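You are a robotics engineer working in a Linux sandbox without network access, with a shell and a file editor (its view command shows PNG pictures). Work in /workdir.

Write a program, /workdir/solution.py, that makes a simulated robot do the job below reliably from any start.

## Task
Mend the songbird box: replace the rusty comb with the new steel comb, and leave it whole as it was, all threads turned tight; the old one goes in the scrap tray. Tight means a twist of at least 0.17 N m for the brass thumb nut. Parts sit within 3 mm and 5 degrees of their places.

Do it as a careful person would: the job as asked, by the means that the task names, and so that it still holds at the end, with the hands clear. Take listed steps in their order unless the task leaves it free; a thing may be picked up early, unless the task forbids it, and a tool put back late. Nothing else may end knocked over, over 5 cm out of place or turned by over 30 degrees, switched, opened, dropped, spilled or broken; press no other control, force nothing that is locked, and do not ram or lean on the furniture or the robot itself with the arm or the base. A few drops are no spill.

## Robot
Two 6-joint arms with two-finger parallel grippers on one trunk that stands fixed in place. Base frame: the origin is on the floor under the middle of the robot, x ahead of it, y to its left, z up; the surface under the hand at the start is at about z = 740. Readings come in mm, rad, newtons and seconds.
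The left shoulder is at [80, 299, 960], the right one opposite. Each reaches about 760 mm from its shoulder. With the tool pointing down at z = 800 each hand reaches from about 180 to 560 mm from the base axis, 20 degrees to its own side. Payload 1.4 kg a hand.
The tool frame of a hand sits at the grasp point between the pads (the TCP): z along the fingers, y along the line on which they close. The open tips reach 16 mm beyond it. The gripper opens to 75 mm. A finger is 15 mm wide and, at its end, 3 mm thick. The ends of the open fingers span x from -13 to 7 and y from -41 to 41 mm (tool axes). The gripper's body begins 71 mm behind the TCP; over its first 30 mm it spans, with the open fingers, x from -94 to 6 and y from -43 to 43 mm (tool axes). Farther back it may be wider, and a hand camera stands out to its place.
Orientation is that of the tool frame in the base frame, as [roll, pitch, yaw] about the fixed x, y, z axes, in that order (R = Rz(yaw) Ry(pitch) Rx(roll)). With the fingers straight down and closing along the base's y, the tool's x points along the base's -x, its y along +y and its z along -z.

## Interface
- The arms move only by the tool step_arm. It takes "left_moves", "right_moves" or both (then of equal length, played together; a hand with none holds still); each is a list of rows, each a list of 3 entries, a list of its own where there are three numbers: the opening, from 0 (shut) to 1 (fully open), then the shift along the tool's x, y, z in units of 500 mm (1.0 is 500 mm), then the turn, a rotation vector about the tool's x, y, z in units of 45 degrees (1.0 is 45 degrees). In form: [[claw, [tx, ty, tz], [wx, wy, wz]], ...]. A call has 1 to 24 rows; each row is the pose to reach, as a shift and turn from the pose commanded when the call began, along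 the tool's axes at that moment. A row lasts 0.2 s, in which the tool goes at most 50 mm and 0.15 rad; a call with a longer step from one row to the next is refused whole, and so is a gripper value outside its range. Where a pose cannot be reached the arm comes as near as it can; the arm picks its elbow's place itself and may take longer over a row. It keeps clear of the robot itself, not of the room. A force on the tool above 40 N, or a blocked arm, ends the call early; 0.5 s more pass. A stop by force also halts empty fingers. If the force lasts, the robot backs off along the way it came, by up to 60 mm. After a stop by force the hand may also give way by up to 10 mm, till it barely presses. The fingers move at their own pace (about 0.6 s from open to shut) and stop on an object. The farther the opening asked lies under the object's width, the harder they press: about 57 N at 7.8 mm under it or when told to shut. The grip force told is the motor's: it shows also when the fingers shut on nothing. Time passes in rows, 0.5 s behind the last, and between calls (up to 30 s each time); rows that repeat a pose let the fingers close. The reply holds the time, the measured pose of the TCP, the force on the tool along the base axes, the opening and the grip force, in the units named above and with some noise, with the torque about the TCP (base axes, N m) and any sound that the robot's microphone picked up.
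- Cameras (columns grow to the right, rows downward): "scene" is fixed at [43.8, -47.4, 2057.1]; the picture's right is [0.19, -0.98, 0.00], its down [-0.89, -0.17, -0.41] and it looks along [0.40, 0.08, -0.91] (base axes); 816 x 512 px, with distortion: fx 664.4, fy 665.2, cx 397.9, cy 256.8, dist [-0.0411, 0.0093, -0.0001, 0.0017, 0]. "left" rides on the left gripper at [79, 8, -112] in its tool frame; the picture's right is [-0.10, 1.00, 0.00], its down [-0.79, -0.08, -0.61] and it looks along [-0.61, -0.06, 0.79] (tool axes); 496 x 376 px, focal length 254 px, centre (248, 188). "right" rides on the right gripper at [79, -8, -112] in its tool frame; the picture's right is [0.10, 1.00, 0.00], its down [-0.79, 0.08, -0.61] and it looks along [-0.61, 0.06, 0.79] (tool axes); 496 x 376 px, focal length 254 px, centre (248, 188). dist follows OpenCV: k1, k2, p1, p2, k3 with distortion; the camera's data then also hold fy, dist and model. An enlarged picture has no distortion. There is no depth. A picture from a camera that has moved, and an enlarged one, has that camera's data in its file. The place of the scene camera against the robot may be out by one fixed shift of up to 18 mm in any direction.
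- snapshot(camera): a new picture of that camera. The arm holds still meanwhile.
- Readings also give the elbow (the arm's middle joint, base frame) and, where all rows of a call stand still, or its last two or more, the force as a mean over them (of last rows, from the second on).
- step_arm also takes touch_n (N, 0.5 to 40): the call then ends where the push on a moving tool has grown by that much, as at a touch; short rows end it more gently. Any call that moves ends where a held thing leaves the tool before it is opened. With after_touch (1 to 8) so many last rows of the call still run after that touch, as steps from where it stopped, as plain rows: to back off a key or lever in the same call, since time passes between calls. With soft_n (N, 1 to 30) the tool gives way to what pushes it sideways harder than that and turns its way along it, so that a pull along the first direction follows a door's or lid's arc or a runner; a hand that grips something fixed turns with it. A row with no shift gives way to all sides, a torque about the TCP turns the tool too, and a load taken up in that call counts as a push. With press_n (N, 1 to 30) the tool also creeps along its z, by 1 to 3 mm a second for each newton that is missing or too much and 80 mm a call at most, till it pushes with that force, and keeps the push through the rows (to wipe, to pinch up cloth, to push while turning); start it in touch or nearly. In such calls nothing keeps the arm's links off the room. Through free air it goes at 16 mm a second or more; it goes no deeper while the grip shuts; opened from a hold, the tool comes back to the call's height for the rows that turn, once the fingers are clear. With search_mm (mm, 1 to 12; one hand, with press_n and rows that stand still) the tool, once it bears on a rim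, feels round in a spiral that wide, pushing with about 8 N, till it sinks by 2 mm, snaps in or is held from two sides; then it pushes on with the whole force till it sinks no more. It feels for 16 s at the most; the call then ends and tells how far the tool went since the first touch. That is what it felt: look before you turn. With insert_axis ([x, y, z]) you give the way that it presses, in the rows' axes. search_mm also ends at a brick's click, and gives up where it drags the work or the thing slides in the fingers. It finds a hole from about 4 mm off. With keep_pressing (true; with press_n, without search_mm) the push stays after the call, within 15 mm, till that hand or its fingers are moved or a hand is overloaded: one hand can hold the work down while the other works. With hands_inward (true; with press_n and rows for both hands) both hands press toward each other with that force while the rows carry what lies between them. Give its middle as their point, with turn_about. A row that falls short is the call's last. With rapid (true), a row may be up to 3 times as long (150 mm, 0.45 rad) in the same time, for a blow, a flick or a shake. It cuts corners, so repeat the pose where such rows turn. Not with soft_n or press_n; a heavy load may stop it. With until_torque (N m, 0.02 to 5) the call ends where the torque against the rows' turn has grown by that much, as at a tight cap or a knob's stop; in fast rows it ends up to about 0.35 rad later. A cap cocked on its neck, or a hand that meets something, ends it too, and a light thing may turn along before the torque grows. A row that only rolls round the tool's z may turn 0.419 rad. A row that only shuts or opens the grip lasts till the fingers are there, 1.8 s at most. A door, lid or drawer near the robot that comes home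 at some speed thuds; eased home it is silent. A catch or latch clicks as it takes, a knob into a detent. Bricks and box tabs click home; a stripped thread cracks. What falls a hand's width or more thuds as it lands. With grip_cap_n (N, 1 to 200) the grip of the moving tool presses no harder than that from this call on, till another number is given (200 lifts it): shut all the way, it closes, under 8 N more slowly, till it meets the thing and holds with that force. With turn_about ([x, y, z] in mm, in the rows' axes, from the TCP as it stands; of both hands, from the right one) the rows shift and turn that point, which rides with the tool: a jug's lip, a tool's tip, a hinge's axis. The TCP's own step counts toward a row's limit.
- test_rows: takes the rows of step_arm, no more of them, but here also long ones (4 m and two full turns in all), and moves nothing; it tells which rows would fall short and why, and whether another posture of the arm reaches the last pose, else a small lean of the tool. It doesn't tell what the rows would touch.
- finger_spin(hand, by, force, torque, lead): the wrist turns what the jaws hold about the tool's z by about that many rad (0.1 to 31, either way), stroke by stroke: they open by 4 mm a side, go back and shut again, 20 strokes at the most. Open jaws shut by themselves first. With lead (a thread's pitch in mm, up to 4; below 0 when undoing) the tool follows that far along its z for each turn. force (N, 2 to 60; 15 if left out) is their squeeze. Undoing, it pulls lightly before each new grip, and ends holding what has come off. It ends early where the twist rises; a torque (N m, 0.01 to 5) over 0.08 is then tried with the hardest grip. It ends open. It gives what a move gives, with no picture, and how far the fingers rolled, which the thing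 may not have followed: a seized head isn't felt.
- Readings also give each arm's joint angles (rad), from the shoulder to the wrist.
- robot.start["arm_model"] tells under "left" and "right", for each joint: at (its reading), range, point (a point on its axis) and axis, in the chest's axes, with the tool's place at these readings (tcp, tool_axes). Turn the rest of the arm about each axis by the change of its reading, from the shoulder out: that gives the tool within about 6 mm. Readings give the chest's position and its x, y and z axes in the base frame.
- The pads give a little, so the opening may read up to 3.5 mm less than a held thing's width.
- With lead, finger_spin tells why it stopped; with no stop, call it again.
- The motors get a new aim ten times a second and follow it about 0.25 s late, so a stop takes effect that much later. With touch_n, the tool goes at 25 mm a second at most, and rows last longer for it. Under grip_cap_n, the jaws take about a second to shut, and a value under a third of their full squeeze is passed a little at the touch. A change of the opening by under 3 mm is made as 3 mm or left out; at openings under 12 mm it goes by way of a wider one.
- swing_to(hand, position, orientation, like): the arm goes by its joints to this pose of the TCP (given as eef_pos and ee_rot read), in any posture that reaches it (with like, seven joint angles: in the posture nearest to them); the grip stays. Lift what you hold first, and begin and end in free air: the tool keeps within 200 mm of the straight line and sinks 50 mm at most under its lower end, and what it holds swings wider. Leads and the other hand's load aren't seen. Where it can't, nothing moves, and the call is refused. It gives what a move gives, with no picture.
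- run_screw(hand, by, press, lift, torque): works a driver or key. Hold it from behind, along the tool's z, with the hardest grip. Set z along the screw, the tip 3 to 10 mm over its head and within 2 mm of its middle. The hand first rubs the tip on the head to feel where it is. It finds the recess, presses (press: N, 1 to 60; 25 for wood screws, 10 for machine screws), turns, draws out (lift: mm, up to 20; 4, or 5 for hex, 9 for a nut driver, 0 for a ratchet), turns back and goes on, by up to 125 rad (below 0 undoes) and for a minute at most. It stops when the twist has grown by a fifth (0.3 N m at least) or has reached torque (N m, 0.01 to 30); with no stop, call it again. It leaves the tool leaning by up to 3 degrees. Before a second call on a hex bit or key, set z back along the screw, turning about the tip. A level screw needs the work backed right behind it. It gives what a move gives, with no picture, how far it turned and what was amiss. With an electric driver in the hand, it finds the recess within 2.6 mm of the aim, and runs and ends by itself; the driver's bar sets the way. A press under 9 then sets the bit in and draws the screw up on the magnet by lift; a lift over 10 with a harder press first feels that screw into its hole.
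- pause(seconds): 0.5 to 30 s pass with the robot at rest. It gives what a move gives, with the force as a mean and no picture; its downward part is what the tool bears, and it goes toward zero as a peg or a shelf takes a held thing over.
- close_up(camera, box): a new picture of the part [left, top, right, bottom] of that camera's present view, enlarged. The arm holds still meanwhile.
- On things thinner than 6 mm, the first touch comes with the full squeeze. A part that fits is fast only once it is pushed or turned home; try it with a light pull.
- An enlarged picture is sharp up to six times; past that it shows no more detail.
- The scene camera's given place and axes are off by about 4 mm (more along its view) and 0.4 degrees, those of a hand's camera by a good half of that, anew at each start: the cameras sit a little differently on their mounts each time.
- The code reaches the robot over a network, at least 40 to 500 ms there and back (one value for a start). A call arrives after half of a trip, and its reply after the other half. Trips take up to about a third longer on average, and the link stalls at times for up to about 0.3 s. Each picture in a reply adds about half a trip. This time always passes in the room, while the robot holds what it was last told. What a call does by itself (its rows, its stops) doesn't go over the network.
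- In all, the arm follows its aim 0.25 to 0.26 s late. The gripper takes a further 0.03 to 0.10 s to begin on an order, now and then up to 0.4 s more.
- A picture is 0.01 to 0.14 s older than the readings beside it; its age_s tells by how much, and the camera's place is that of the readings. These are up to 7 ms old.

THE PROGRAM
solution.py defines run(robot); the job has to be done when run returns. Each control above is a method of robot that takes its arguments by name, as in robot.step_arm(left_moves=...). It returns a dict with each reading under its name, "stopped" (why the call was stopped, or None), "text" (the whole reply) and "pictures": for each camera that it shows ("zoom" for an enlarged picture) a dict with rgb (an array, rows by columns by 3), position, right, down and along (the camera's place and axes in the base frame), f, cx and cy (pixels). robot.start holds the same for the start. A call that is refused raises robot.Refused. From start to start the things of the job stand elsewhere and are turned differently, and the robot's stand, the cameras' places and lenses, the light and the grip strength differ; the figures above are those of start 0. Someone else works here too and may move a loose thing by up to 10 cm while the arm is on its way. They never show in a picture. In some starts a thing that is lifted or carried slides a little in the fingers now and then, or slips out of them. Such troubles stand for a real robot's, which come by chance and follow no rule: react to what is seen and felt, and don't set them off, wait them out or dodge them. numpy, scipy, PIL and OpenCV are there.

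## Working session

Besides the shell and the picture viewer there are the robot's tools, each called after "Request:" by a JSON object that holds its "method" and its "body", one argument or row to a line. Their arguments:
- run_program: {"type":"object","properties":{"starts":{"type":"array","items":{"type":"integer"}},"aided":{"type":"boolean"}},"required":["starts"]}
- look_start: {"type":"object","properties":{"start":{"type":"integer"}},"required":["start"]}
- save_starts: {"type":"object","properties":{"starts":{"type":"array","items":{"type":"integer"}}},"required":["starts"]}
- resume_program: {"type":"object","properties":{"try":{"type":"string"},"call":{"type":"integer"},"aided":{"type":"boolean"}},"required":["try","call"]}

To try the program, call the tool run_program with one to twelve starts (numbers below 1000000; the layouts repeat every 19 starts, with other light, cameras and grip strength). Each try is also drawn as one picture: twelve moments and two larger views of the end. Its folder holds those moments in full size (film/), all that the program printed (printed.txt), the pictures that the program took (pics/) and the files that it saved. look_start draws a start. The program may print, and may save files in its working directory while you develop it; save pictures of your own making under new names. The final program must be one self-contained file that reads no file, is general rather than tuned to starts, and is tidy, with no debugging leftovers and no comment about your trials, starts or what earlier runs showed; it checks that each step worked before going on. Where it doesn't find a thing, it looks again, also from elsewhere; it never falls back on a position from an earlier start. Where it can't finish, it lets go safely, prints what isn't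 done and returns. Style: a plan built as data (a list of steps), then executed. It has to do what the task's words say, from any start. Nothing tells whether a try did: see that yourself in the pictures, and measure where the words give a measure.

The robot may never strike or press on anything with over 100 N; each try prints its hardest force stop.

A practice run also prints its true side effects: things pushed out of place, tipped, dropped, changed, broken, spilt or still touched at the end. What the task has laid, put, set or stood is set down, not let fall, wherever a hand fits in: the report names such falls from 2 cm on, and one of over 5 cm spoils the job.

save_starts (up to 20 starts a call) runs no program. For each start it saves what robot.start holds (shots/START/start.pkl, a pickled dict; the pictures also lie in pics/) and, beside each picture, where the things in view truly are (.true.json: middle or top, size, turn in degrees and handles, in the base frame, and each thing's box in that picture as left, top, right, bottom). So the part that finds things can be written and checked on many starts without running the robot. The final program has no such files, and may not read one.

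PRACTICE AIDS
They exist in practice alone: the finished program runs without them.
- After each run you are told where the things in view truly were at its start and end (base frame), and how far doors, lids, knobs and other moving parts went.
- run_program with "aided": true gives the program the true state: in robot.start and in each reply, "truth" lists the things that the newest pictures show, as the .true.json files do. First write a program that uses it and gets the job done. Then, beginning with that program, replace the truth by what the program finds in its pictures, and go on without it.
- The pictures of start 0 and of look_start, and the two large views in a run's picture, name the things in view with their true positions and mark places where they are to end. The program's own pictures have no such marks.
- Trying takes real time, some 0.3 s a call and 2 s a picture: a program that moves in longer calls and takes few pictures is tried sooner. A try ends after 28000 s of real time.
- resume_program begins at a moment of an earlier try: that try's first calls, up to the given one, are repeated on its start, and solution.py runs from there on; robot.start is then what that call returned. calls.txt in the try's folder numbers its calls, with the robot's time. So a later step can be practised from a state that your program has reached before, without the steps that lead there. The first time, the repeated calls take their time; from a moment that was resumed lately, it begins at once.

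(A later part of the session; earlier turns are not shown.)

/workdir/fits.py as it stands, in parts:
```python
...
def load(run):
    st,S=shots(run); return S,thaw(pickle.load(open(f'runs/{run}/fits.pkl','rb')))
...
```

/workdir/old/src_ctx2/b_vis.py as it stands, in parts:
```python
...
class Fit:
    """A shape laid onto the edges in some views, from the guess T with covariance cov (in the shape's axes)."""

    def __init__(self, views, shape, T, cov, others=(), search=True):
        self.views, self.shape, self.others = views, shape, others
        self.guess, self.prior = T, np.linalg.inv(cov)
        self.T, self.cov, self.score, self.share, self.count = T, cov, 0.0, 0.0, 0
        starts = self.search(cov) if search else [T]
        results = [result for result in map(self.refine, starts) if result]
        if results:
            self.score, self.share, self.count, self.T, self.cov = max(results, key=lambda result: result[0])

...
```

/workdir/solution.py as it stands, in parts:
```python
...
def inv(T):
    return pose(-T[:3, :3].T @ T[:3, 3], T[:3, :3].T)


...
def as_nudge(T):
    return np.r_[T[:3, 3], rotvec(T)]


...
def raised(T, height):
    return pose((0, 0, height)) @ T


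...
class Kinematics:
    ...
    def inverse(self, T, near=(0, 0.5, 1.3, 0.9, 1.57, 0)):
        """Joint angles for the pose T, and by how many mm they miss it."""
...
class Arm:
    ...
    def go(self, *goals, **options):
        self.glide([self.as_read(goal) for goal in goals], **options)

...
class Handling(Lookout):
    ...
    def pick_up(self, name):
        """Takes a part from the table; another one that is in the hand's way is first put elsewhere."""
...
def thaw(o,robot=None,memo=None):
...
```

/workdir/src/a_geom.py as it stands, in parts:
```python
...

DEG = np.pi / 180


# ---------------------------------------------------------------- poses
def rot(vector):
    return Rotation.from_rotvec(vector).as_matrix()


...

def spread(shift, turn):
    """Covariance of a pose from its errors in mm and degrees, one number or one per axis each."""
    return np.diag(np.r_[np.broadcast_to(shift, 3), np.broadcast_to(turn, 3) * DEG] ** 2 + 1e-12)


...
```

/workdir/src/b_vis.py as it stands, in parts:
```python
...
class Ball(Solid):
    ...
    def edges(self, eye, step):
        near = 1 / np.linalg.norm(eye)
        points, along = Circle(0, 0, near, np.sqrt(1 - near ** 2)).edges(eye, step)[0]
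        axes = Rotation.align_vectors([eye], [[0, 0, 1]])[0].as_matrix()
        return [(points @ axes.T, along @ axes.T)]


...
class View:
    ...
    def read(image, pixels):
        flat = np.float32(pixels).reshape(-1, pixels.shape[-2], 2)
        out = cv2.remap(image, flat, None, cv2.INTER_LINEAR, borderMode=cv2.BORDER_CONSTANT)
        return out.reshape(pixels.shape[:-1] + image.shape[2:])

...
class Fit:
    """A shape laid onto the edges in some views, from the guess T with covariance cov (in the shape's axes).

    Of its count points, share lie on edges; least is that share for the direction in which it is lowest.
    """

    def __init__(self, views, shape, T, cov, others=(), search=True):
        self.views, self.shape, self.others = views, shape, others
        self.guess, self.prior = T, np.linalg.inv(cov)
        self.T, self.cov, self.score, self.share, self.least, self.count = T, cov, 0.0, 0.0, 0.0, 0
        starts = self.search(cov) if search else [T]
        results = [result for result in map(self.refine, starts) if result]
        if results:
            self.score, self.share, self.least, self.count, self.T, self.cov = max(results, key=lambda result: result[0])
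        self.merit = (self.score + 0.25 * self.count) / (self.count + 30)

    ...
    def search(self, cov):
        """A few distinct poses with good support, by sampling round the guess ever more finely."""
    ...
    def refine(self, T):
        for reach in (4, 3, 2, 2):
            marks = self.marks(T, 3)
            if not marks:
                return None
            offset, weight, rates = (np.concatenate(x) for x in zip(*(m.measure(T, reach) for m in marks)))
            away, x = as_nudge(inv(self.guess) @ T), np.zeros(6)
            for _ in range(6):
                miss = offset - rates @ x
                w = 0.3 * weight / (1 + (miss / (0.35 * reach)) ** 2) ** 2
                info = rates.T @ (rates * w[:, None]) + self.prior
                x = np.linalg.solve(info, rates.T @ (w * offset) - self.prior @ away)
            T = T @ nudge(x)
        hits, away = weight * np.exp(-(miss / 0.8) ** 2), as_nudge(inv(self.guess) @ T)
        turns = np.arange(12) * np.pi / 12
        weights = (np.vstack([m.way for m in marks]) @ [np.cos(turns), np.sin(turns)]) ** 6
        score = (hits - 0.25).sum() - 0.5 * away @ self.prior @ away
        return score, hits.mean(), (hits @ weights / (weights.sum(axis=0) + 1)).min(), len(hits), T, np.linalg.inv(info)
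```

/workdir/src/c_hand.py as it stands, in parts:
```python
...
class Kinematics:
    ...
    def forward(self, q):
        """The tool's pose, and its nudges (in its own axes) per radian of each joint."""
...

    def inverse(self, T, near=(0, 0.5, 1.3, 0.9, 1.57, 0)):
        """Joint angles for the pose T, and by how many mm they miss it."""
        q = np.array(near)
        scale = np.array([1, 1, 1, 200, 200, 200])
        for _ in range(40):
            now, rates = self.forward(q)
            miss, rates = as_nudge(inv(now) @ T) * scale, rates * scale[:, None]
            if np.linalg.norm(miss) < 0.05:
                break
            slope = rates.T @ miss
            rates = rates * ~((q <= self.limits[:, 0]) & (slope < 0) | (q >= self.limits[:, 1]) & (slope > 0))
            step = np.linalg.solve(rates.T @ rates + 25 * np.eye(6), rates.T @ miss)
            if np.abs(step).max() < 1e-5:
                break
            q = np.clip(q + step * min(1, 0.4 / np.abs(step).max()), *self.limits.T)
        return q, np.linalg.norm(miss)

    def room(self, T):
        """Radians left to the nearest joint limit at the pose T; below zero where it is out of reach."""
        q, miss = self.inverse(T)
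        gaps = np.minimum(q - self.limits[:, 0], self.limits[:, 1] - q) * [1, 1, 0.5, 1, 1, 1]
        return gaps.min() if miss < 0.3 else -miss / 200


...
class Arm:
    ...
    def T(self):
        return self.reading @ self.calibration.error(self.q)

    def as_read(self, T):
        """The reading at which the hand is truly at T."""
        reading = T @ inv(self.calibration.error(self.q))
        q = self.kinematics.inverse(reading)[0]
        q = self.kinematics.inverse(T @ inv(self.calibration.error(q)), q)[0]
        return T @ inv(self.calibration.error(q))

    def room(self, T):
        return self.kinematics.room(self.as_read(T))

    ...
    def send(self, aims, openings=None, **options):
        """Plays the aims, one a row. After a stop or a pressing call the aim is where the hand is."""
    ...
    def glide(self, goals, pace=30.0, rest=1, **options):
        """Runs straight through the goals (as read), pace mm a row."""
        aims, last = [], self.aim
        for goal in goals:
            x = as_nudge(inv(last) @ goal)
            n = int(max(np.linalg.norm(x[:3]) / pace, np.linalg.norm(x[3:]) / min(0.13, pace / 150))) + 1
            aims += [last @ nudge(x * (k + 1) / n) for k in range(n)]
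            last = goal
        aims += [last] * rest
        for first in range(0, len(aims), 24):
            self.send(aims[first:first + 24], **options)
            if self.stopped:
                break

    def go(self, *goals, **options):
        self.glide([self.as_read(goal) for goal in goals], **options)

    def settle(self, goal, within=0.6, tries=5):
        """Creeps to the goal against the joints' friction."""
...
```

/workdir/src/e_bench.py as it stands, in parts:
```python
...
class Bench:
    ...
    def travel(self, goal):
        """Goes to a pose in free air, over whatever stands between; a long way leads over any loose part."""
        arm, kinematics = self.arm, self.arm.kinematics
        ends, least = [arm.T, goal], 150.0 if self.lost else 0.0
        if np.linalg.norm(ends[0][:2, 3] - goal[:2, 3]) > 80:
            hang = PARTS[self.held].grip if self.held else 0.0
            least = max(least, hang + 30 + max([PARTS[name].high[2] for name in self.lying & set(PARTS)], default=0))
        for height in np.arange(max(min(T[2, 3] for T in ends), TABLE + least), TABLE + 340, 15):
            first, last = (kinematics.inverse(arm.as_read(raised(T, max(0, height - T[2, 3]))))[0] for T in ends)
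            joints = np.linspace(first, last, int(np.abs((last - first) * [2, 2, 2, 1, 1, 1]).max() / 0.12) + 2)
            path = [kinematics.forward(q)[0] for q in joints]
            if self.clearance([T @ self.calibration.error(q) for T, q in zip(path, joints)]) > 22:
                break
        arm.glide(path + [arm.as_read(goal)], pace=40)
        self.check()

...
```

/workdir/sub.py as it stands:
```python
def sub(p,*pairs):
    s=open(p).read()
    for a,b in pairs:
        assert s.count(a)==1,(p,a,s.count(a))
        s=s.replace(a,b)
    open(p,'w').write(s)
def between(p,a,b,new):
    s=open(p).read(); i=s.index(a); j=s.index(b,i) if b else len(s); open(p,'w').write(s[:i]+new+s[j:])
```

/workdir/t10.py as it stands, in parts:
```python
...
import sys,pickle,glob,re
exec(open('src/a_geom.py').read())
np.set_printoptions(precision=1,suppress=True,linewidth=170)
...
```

View /workdir/runs/025_start119/film.png

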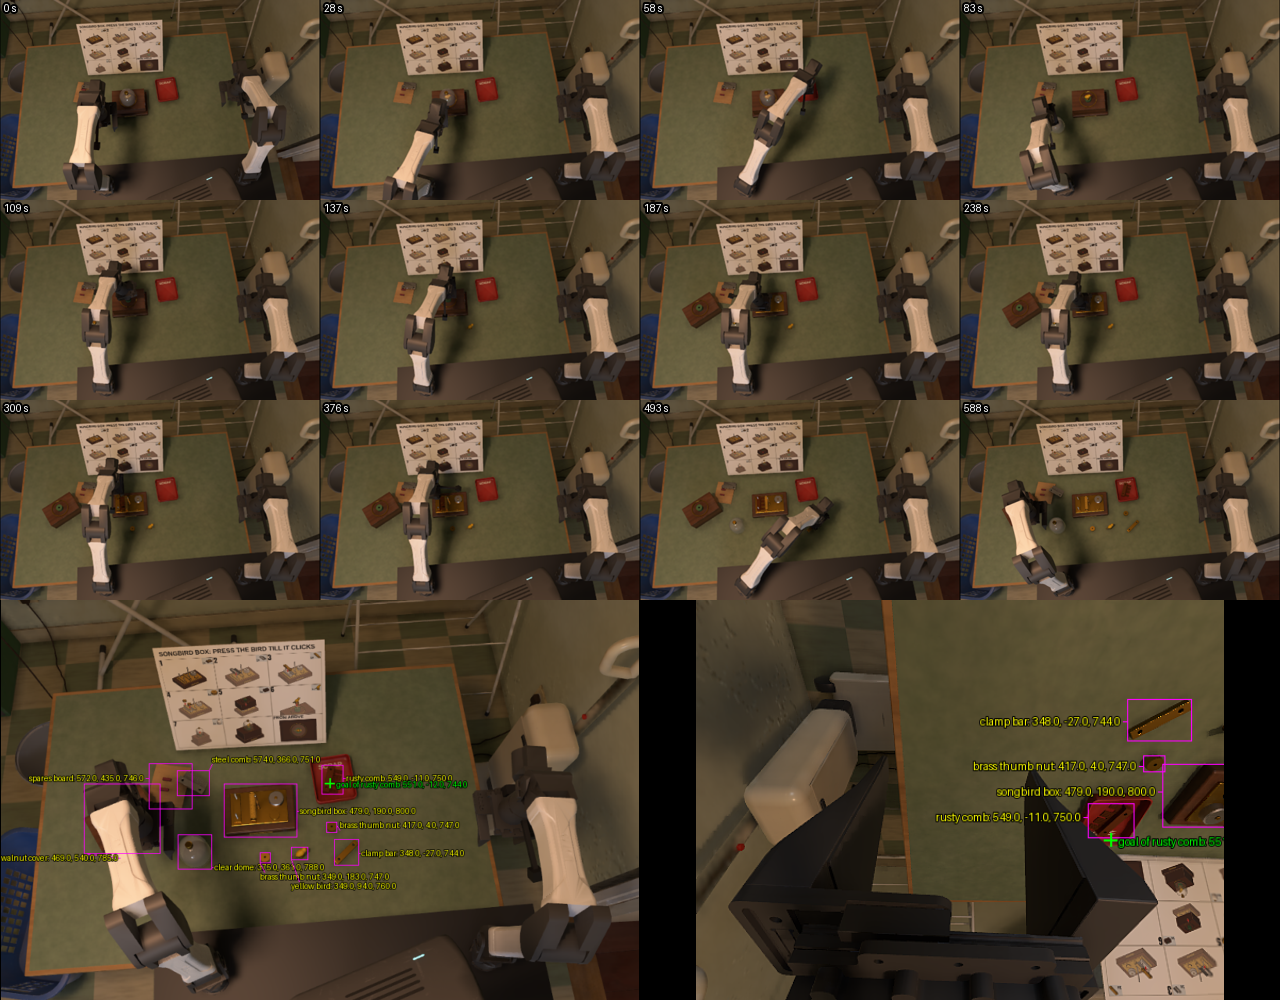

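```bash
cd /workdir && grep -h "out of reach, app" runs/02[145]_start*/dbg.txt | sed 's/F=.*w=//' | cut -c1-330; cat > t13.py <<'E'
import sys,pickle
sys.path.insert(0,'.')
import solution as S
from solution import *
S.log=lambda *a:None
np.set_printoptions(precision=2,suppress=True,linewidth=170)
class Stop(Exception): pass
class Fake:
    def step_arm(s,**kw): s.kw=kw; raise Stop
for run,tag,f in (('025_start120','14',lambda j:j.pick_up('near nut')),('025_start119','11r323',lambda j:j.arm.go(raised(j.arm.T,60),pace=8))):
    R=Fake(); job=thaw(pickle.load(open(f'runs/{run}/ck_{tag}.pkl','rb'))['job'],R); arm=job.arm
    old=arm.reachable
    def rea(aims):
        out=old(aims); q=arm.q; last=arm.aim
        for a,b in zip(aims,out):
            q,m=arm.kinematics.inverse(b,q); x=as_nudge(inv(last)@b); last=b
            print(a[:3,3],b[:3,3],q,round(m,2),round(np.linalg.norm(x[:3]),1),round(np.linalg.norm(x[3:]),3))
        return out
    arm.reachable=rea; print(run,arm.q)
    try: f(job)
    except Stop: pass
print(arm.kinematics.limits.T)
E
python t13.py
```

```text
#122 17r  t=262 p=[173.7, -217.5, 995.5] 0.0 left hand out of reach, approached as far as the arm can: row 14 (row 14: the arm would meet the other arm; short by 16.0 mm and 0.017 rad) | the left forearm leant on something, up to 5 N
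#475 15r  t=932 p=[501.8, 18.3, 917.8] 36.8 left hand out of reach, approached as far as the arm can: row 9 (row 9: the arm can't take that pose from this posture; short by 10.0 mm and 0.035 rad)
#475 16r  t=914 p=[515.9, 62.6, 939.1] 36.7 left hand out of reach, approached as far as the arm can: row 8 (row 8: joint 4 at its end (1 is at the shoulder); short by 10.0 mm and 0.0 rad)
#615 8r  t=1108 p=[474.5, -1.4, 958.0] 31.1 left hand out of reach, approached as far as the arm can: row 5 (row 5: joint 4 at its end (1 is at the shoulder); short by 12.0 mm and 0.017 rad)
025_start120 [ 0.21  0.94  0.95  0.98  1.53 -0.13]
[556.84 193.97 884.82] [556.84 193.97 884.82] [ 0.21  0.93  0.84  1.09  1.53 -0.13] 0.04 28.5 0.004
[556.38 194.27 913.32] [556.38 194.27 913.32] [ 0.21  0.95  0.68  1.23  1.53 -0.13] 0.0 28.5 0.004
[552.79 167.12 913.87] [552.79 167.12 913.87] [ 0.26  0.98  0.63  1.25  1.53 -0.17] 0.03 27.4 0.096
[547.53 140.1  914.31] [547.53 140.1  914.31] [ 0.32  1.    0.59  1.28  1.52 -0.21] 0.04 27.5 0.096
[540.58 113.31 914.64] [540.58 113.31 914.64] [ 0.37  1.03  0.54  1.3   1.51 -0.25] 0.05 27.7 0.096
[531.97  86.87 914.86] [531.97  86.87 914.86] [ 0.43  1.05  0.49  1.32  1.5  -0.29] 0.0 27.8 0.096
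[521.72  60.88 914.96] [521.72  60.88 914.96] [ 0.48  1.08  0.44  1.35  1.49 -0.33] 0.01 27.9 0.096
[509.84  35.47 914.96] [509.84  35.47 914.96] [ 0.53  1.1   0.4   1.37  1.48 -0.37] 0.02 28.1 0.096
[496.38  10.72 914.85] [496.38  10.72 914.85] [ 0.59  1.12  0.35  1.39  1.48 -0.41] 0.04 28.2 0.096
[481.36 -13.24 914.63] [481.36 -13.24 914.63] [ 0.64  1.15  0.31  1.41  1.47 -0.46] 0.04 28.3 0.096
[464.85 -36.32 914.3 ] [464.85 -36.32 914.3 ] [ 0.7   1.16  0.27  1.43  1.46 -0.5 ] 0.04 28.4 0.096
[465.26 -36.69 879.07] [465.26 -36.69 879.07] [ 0.7   1.05  0.64  1.18  1.46 -0.5 ] 0.0 35.2 0.007
[465.68 -37.05 843.84] [465.68 -37.05 843.84] [ 0.7   1.05  0.77  1.05  1.46 -0.5 ] 0.0 35.2 0.007
[466.09 -37.42 808.61] [466.09 -37.42 808.61] [ 0.7   1.08  0.85  0.95  1.46 -0.5 ] 0.04 35.2 0.007
[466.09 -37.42 808.61] [466.09 -37.42 808.61] [ 0.7   1.08  0.85  0.95  1.46 -0.5 ] 0.04 0.0 0.0
025_start119 [-0.08  1.12  0.62  1.29  1.85  0.89]
[567.39 354.99 856.06] [567.39 354.99 856.06] [-0.08  1.12  0.58  1.32  1.85  0.89] 0.01 7.5 0.0
[567.47 354.98 863.51] [567.47 354.98 863.51] [-0.08  1.14  0.53  1.36  1.85  0.89] 0.01 7.5 0.0
[567.56 354.97 870.97] [567.56 354.97 870.97] [-0.08  1.16  0.46  1.41  1.85  0.89] 0.03 7.5 0.0
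[567.65 354.96 878.42] [567.65 354.96 878.42] [-0.08  1.2   0.34  1.48  1.85  0.89] 0.05 7.5 0.0
[567.73 354.95 885.88] [572.92 355.4  872.31] [-0.08  1.24  0.27  1.49  1.85  0.89] 0.05 8.1 0.011
[567.82 354.94 893.33] [576.11 355.68 893.07] [-0.08  1.2   0.27  1.49  1.85  0.89] 0.04 21.0 0.042
[567.91 354.93 900.79] [564.47 354.77 899.74] [-0.08  1.15  0.35  1.51  1.85  0.89] 0.0 13.4 0.034
[567.99 354.92 908.24] [565.14 354.76 836.15] [-0.08  1.32  0.27  1.49  1.85  0.89] 0.04 63.6 0.081
[567.99 354.92 908.24] [577.82 355.82 907.81] [-0.08  1.17  0.28  1.49  1.85  0.89] 0.05 72.8 0.145
[[-2.55 -1.51  0.25 -1.51  0.06 -2.03]
 [ 2.99  2.03  3.02  1.51  3.08  2.03]]
```

```bash
cd /workdir && cp -r src old/src_ctx5a
python - <<'E'
from sub import *
# back out 'least'
sub('src/b_vis.py',
('''(in the shape's axes).

    Of its count points, share lie on edges; least is that share for the direction in which it is lowest.
    """
''','''(in the shape's axes)."""
'''),
("self.T, self.cov, self.score, self.share, self.least, self.count = T, cov, 0.0, 0.0, 0.0, 0","self.T, self.cov, self.score, self.share, self.count = T, cov, 0.0, 0.0, 0"),
("self.score, self.share, self.least, self.count, self.T, self.cov = max(","self.score, self.share, self.count, self.T, self.cov = max("),
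("""        turns = np.arange(12) * np.pi / 12
        weights = (np.vstack([m.way for m in marks]) @ [np.cos(turns), np.sin(turns)]) ** 6
        score = (hits - 0.25).sum() - 0.5 * away @ self.prior @ away
        return score, hits.mean(), (hits @ weights / (weights.sum(axis=0) + 1)).min(), len(hits), T, np.linalg.inv(info)
""","""        return (hits - 0.25).sum() - 0.5 * away @ self.prior @ away, hits.mean(), len(hits), T, np.linalg.inv(info)
"""),
("        axes = Rotation.align_vectors([eye], [[0, 0, 1]])[0].as_matrix()\n","        axes = turning(UP, eye)\n"))
sub('src/a_geom.py',
("DEG = np.pi / 180\n","DEG = np.pi / 180\nUP = np.array([0, 0, 1.0])\n"),
("def spread(shift, turn):",'''def turning(a, b):
    """The shortest rotation that takes the direction a to b."""
    axis = np.cross(a, b)
    sine = np.linalg.norm(axis)
    return rot(np.arctan2(sine, np.dot(a, b)) * (axis / sine if sine > 1e-9 else np.array([0, 1.0, 0])))


def spread(shift, turn):'''))
between('src/c_hand.py','    def inverse(self, T, near=','    def room(self, T):\n        """Radians','''    def inverse(self, T, near=(0, 0.5, 1.3, 0.9, 1.57, 0), bend=0.0):
        """Joint angles for the pose T, with the elbow bent by bend at least, and by how many mm they miss it."""
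        q, (low, high) = np.array(near), self.limits.T.copy()
        low[2] = max(low[2], bend)
        scale = np.array([1, 1, 1, 200, 200, 200])
        for _ in range(50):
            now, rates = self.forward(q)
            miss, rates = as_nudge(inv(now) @ T) * scale, rates * scale[:, None]
            if np.linalg.norm(miss) < 0.05:
                break
            slope = rates.T @ miss
            rates = rates * ~((q <= low) & (slope < 0) | (q >= high) & (slope > 0))
            step = np.linalg.solve(rates.T @ rates + (5 + 120 * np.linalg.norm(miss)) * np.eye(6), rates.T @ miss)
            if np.abs(step).max() < 1e-4:
                break
            q = np.clip(q + step * min(1, 0.4 / np.abs(step).max()), low, high)
        return q, np.linalg.norm(miss)

''')
sub('src/c_hand.py',
('''        """Runs straight through the goals (as read), pace mm a row."""''','''        """Runs straight through the goals (as read), pace mm a row; slower where the arm falls short."""'''),
("""            self.send(aims[first:first + 24], **options)
            if self.stopped:
                break
""","""            self.send(aims[first:first + 24], **options)
            short = re.search(r"out of reach.*?row (\\d+)", self.text)
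            if short and not self.stopped and pace > 8:
                return self.glide(aims[first + int(short[1]) - 1:], pace / 2, 0, **options)
            self.stopped = self.stopped or short and "the pose is out of reach"
            if self.stopped:
                break
"""))
sub('src/e_bench.py',
("            first, last = (kinematics.inverse(arm.as_read(raised(T, max(0, height - T[2, 3]))))[0] for T in ends)",
 "            tops = [arm.as_read(raised(T, max(0, height - T[2, 3]))) for T in ends]\n            first, last = (kinematics.inverse(T, bend=0.6)[0] for T in tops)"))
E
sh dev.sh; python t13.py | tail -26; cat > t14.py <<'E'
import sys,pickle,time
sys.path.insert(0,'.')
from solution import *
import importlib.util
src=open('old/src_ctx5a/a_geom.py').read()+open('old/src_ctx5a/b_vis.py').read()+open('old/src_ctx5a/c_hand.py').read(); O={}; exec(src,O)
st=pickle.load(open('shots/0/start.pkl','rb')); a=(st['arm_model']['left'],np.array(st['chest position']))
K,K0=Kinematics(*a),O['Kinematics'](*a); r=np.random.default_rng(0); bad=0; t=[0,0]; n=0
for i in range(600):
    q=r.uniform(K.limits[:,0]*[0.3,0,1,1,1,1]+[0,0,0,0.9,0.6,0],K.limits[:,1]*[0.3,0.7,0.7,1,0.8,1]); T=K.forward(q)[0]
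    if T[2,3]<745 or T[2,2]>-0.5: continue
    n+=1; t0=time.process_time(); m=K.inverse(T)[1]; t1=time.process_time(); m0=K0.inverse(T)[1]; t[0]+=t1-t0; t[1]+=time.process_time()-t1
    if m>0.3 or m0>0.3: print(q.round(2),round(m,2),round(m0,2))
print(n,t)
E
python t14.py
```

```text
[556.37 194.27 913.32] [556.37 194.27 913.32] [ 0.21  0.95  0.68  1.23  1.53 -0.13] 0.03 28.5 0.004
[551.5  167.45 913.15] [551.5  167.45 913.15] [ 0.26  0.96  0.67  1.23  1.53 -0.17] 0.05 27.3 0.096
[545.23 140.82 912.98] [545.23 140.82 912.98] [ 0.32  0.97  0.66  1.23  1.52 -0.21] 0.0 27.4 0.096
[537.57 114.43 912.82] [537.57 114.43 912.82] [ 0.37  0.97  0.66  1.23  1.51 -0.25] 0.05 27.5 0.096
[528.52  88.37 912.66] [528.52  88.37 912.66] [ 0.43  0.98  0.65  1.23  1.5  -0.29] 0.0 27.6 0.096
[518.09  62.69 912.5 ] [518.09  62.69 912.5 ] [ 0.48  0.98  0.64  1.23  1.49 -0.33] 0.05 27.7 0.096
[506.29  37.47 912.35] [506.29  37.47 912.35] [ 0.53  0.99  0.63  1.24  1.48 -0.37] 0.0 27.8 0.096
[493.12  12.77 912.21] [493.12  12.77 912.21] [ 0.59  0.99  0.62  1.24  1.48 -0.41] 0.05 28.0 0.096
[478.62 -11.33 912.07] [478.62 -11.33 912.07] [ 0.64  1.    0.61  1.24  1.47 -0.45] 0.0 28.1 0.096
[462.79 -34.76 911.94] [462.79 -34.76 911.94] [ 0.7   1.    0.6   1.24  1.46 -0.5 ] 0.0 28.3 0.096
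[463.89 -35.65 877.5 ] [463.89 -35.65 877.5 ] [ 0.7   1.    0.74  1.12  1.46 -0.5 ] 0.01 34.5 0.014
[464.99 -36.53 843.05] [464.99 -36.53 843.05] [ 0.7   1.03  0.81  1.02  1.46 -0.5 ] 0.03 34.5 0.014
[466.09 -37.42 808.61] [466.09 -37.42 808.61] [ 0.7   1.08  0.85  0.95  1.46 -0.5 ] 0.0 34.5 0.014
[466.09 -37.42 808.61] [466.09 -37.42 808.61] [ 0.7   1.08  0.85  0.95  1.46 -0.5 ] 0.0 0.0 0.0
025_start119 [-0.08  1.12  0.62  1.29  1.85  0.89]
[567.39 354.99 856.06] [567.39 354.99 856.06] [-0.08  1.12  0.58  1.32  1.85  0.89] 0.0 7.5 0.0
[567.47 354.98 863.51] [567.47 354.98 863.51] [-0.08  1.14  0.53  1.36  1.85  0.89] 0.02 7.5 0.0
[567.56 354.97 870.97] [567.56 354.97 870.97] [-0.08  1.16  0.46  1.41  1.85  0.89] 0.01 7.5 0.0
[567.65 354.96 878.42] [567.65 354.96 878.42] [-0.08  1.2   0.34  1.48  1.85  0.89] 0.04 7.5 0.0
[567.73 354.95 885.88] [566.88 354.93 885.54] [-0.08  1.2   0.32  1.5   1.85  0.89] 0.02 7.2 0.006
[567.82 354.94 893.33] [565.95 354.89 892.56] [-0.08  1.18  0.33  1.51  1.85  0.89] 0.02 7.1 0.007
[567.91 354.93 900.79] [565.01 354.86 899.51] [-0.08  1.16  0.34  1.51  1.85  0.89] 0.03 7.0 0.007
[567.99 354.92 908.24] [564.05 354.83 906.41] [-0.08  1.14  0.35  1.51  1.85  0.89] 0.02 7.0 0.008
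[567.99 354.92 908.24] [564.05 354.83 906.41] [-0.08  1.14  0.35  1.51  1.85  0.89] 0.02 0.0 0.0
[[-2.55 -1.51  0.25 -1.51  0.06 -2.03]
 [ 2.99  2.03  3.02  1.51  3.08  2.03]]
241 [0.3466561740000013, 0.2629886380000003]
```

```bash
cd /workdir && wc -l src/* && cat dev.sh build.sh
```

```text
   97 src/a_geom.py
  331 src/b_vis.py
  268 src/c_hand.py
  101 src/d_parts.py
  103 src/e_bench.py
  224 src/f_look.py
  177 src/g_handle.py
  241 src/h_fit.py
  137 src/y_plan.py
  101 src/z_dev.py
 1780 total
# sh dev.sh [RESUME tuple] [until]
cd /workdir; cat src/[a-y]_*.py src/z_dev.py > solution.py; echo "def run(robot): dev_run(robot,PLAN,${1:-None},${2:-None})" >> solution.py; python -c "import ast;ast.parse(open('solution.py').read())"
cd /workdir; cat src/[a-y]_*.py | grep -v '#dev$' > solution.py; python -c "import ast;ast.parse(open('solution.py').read())"
```

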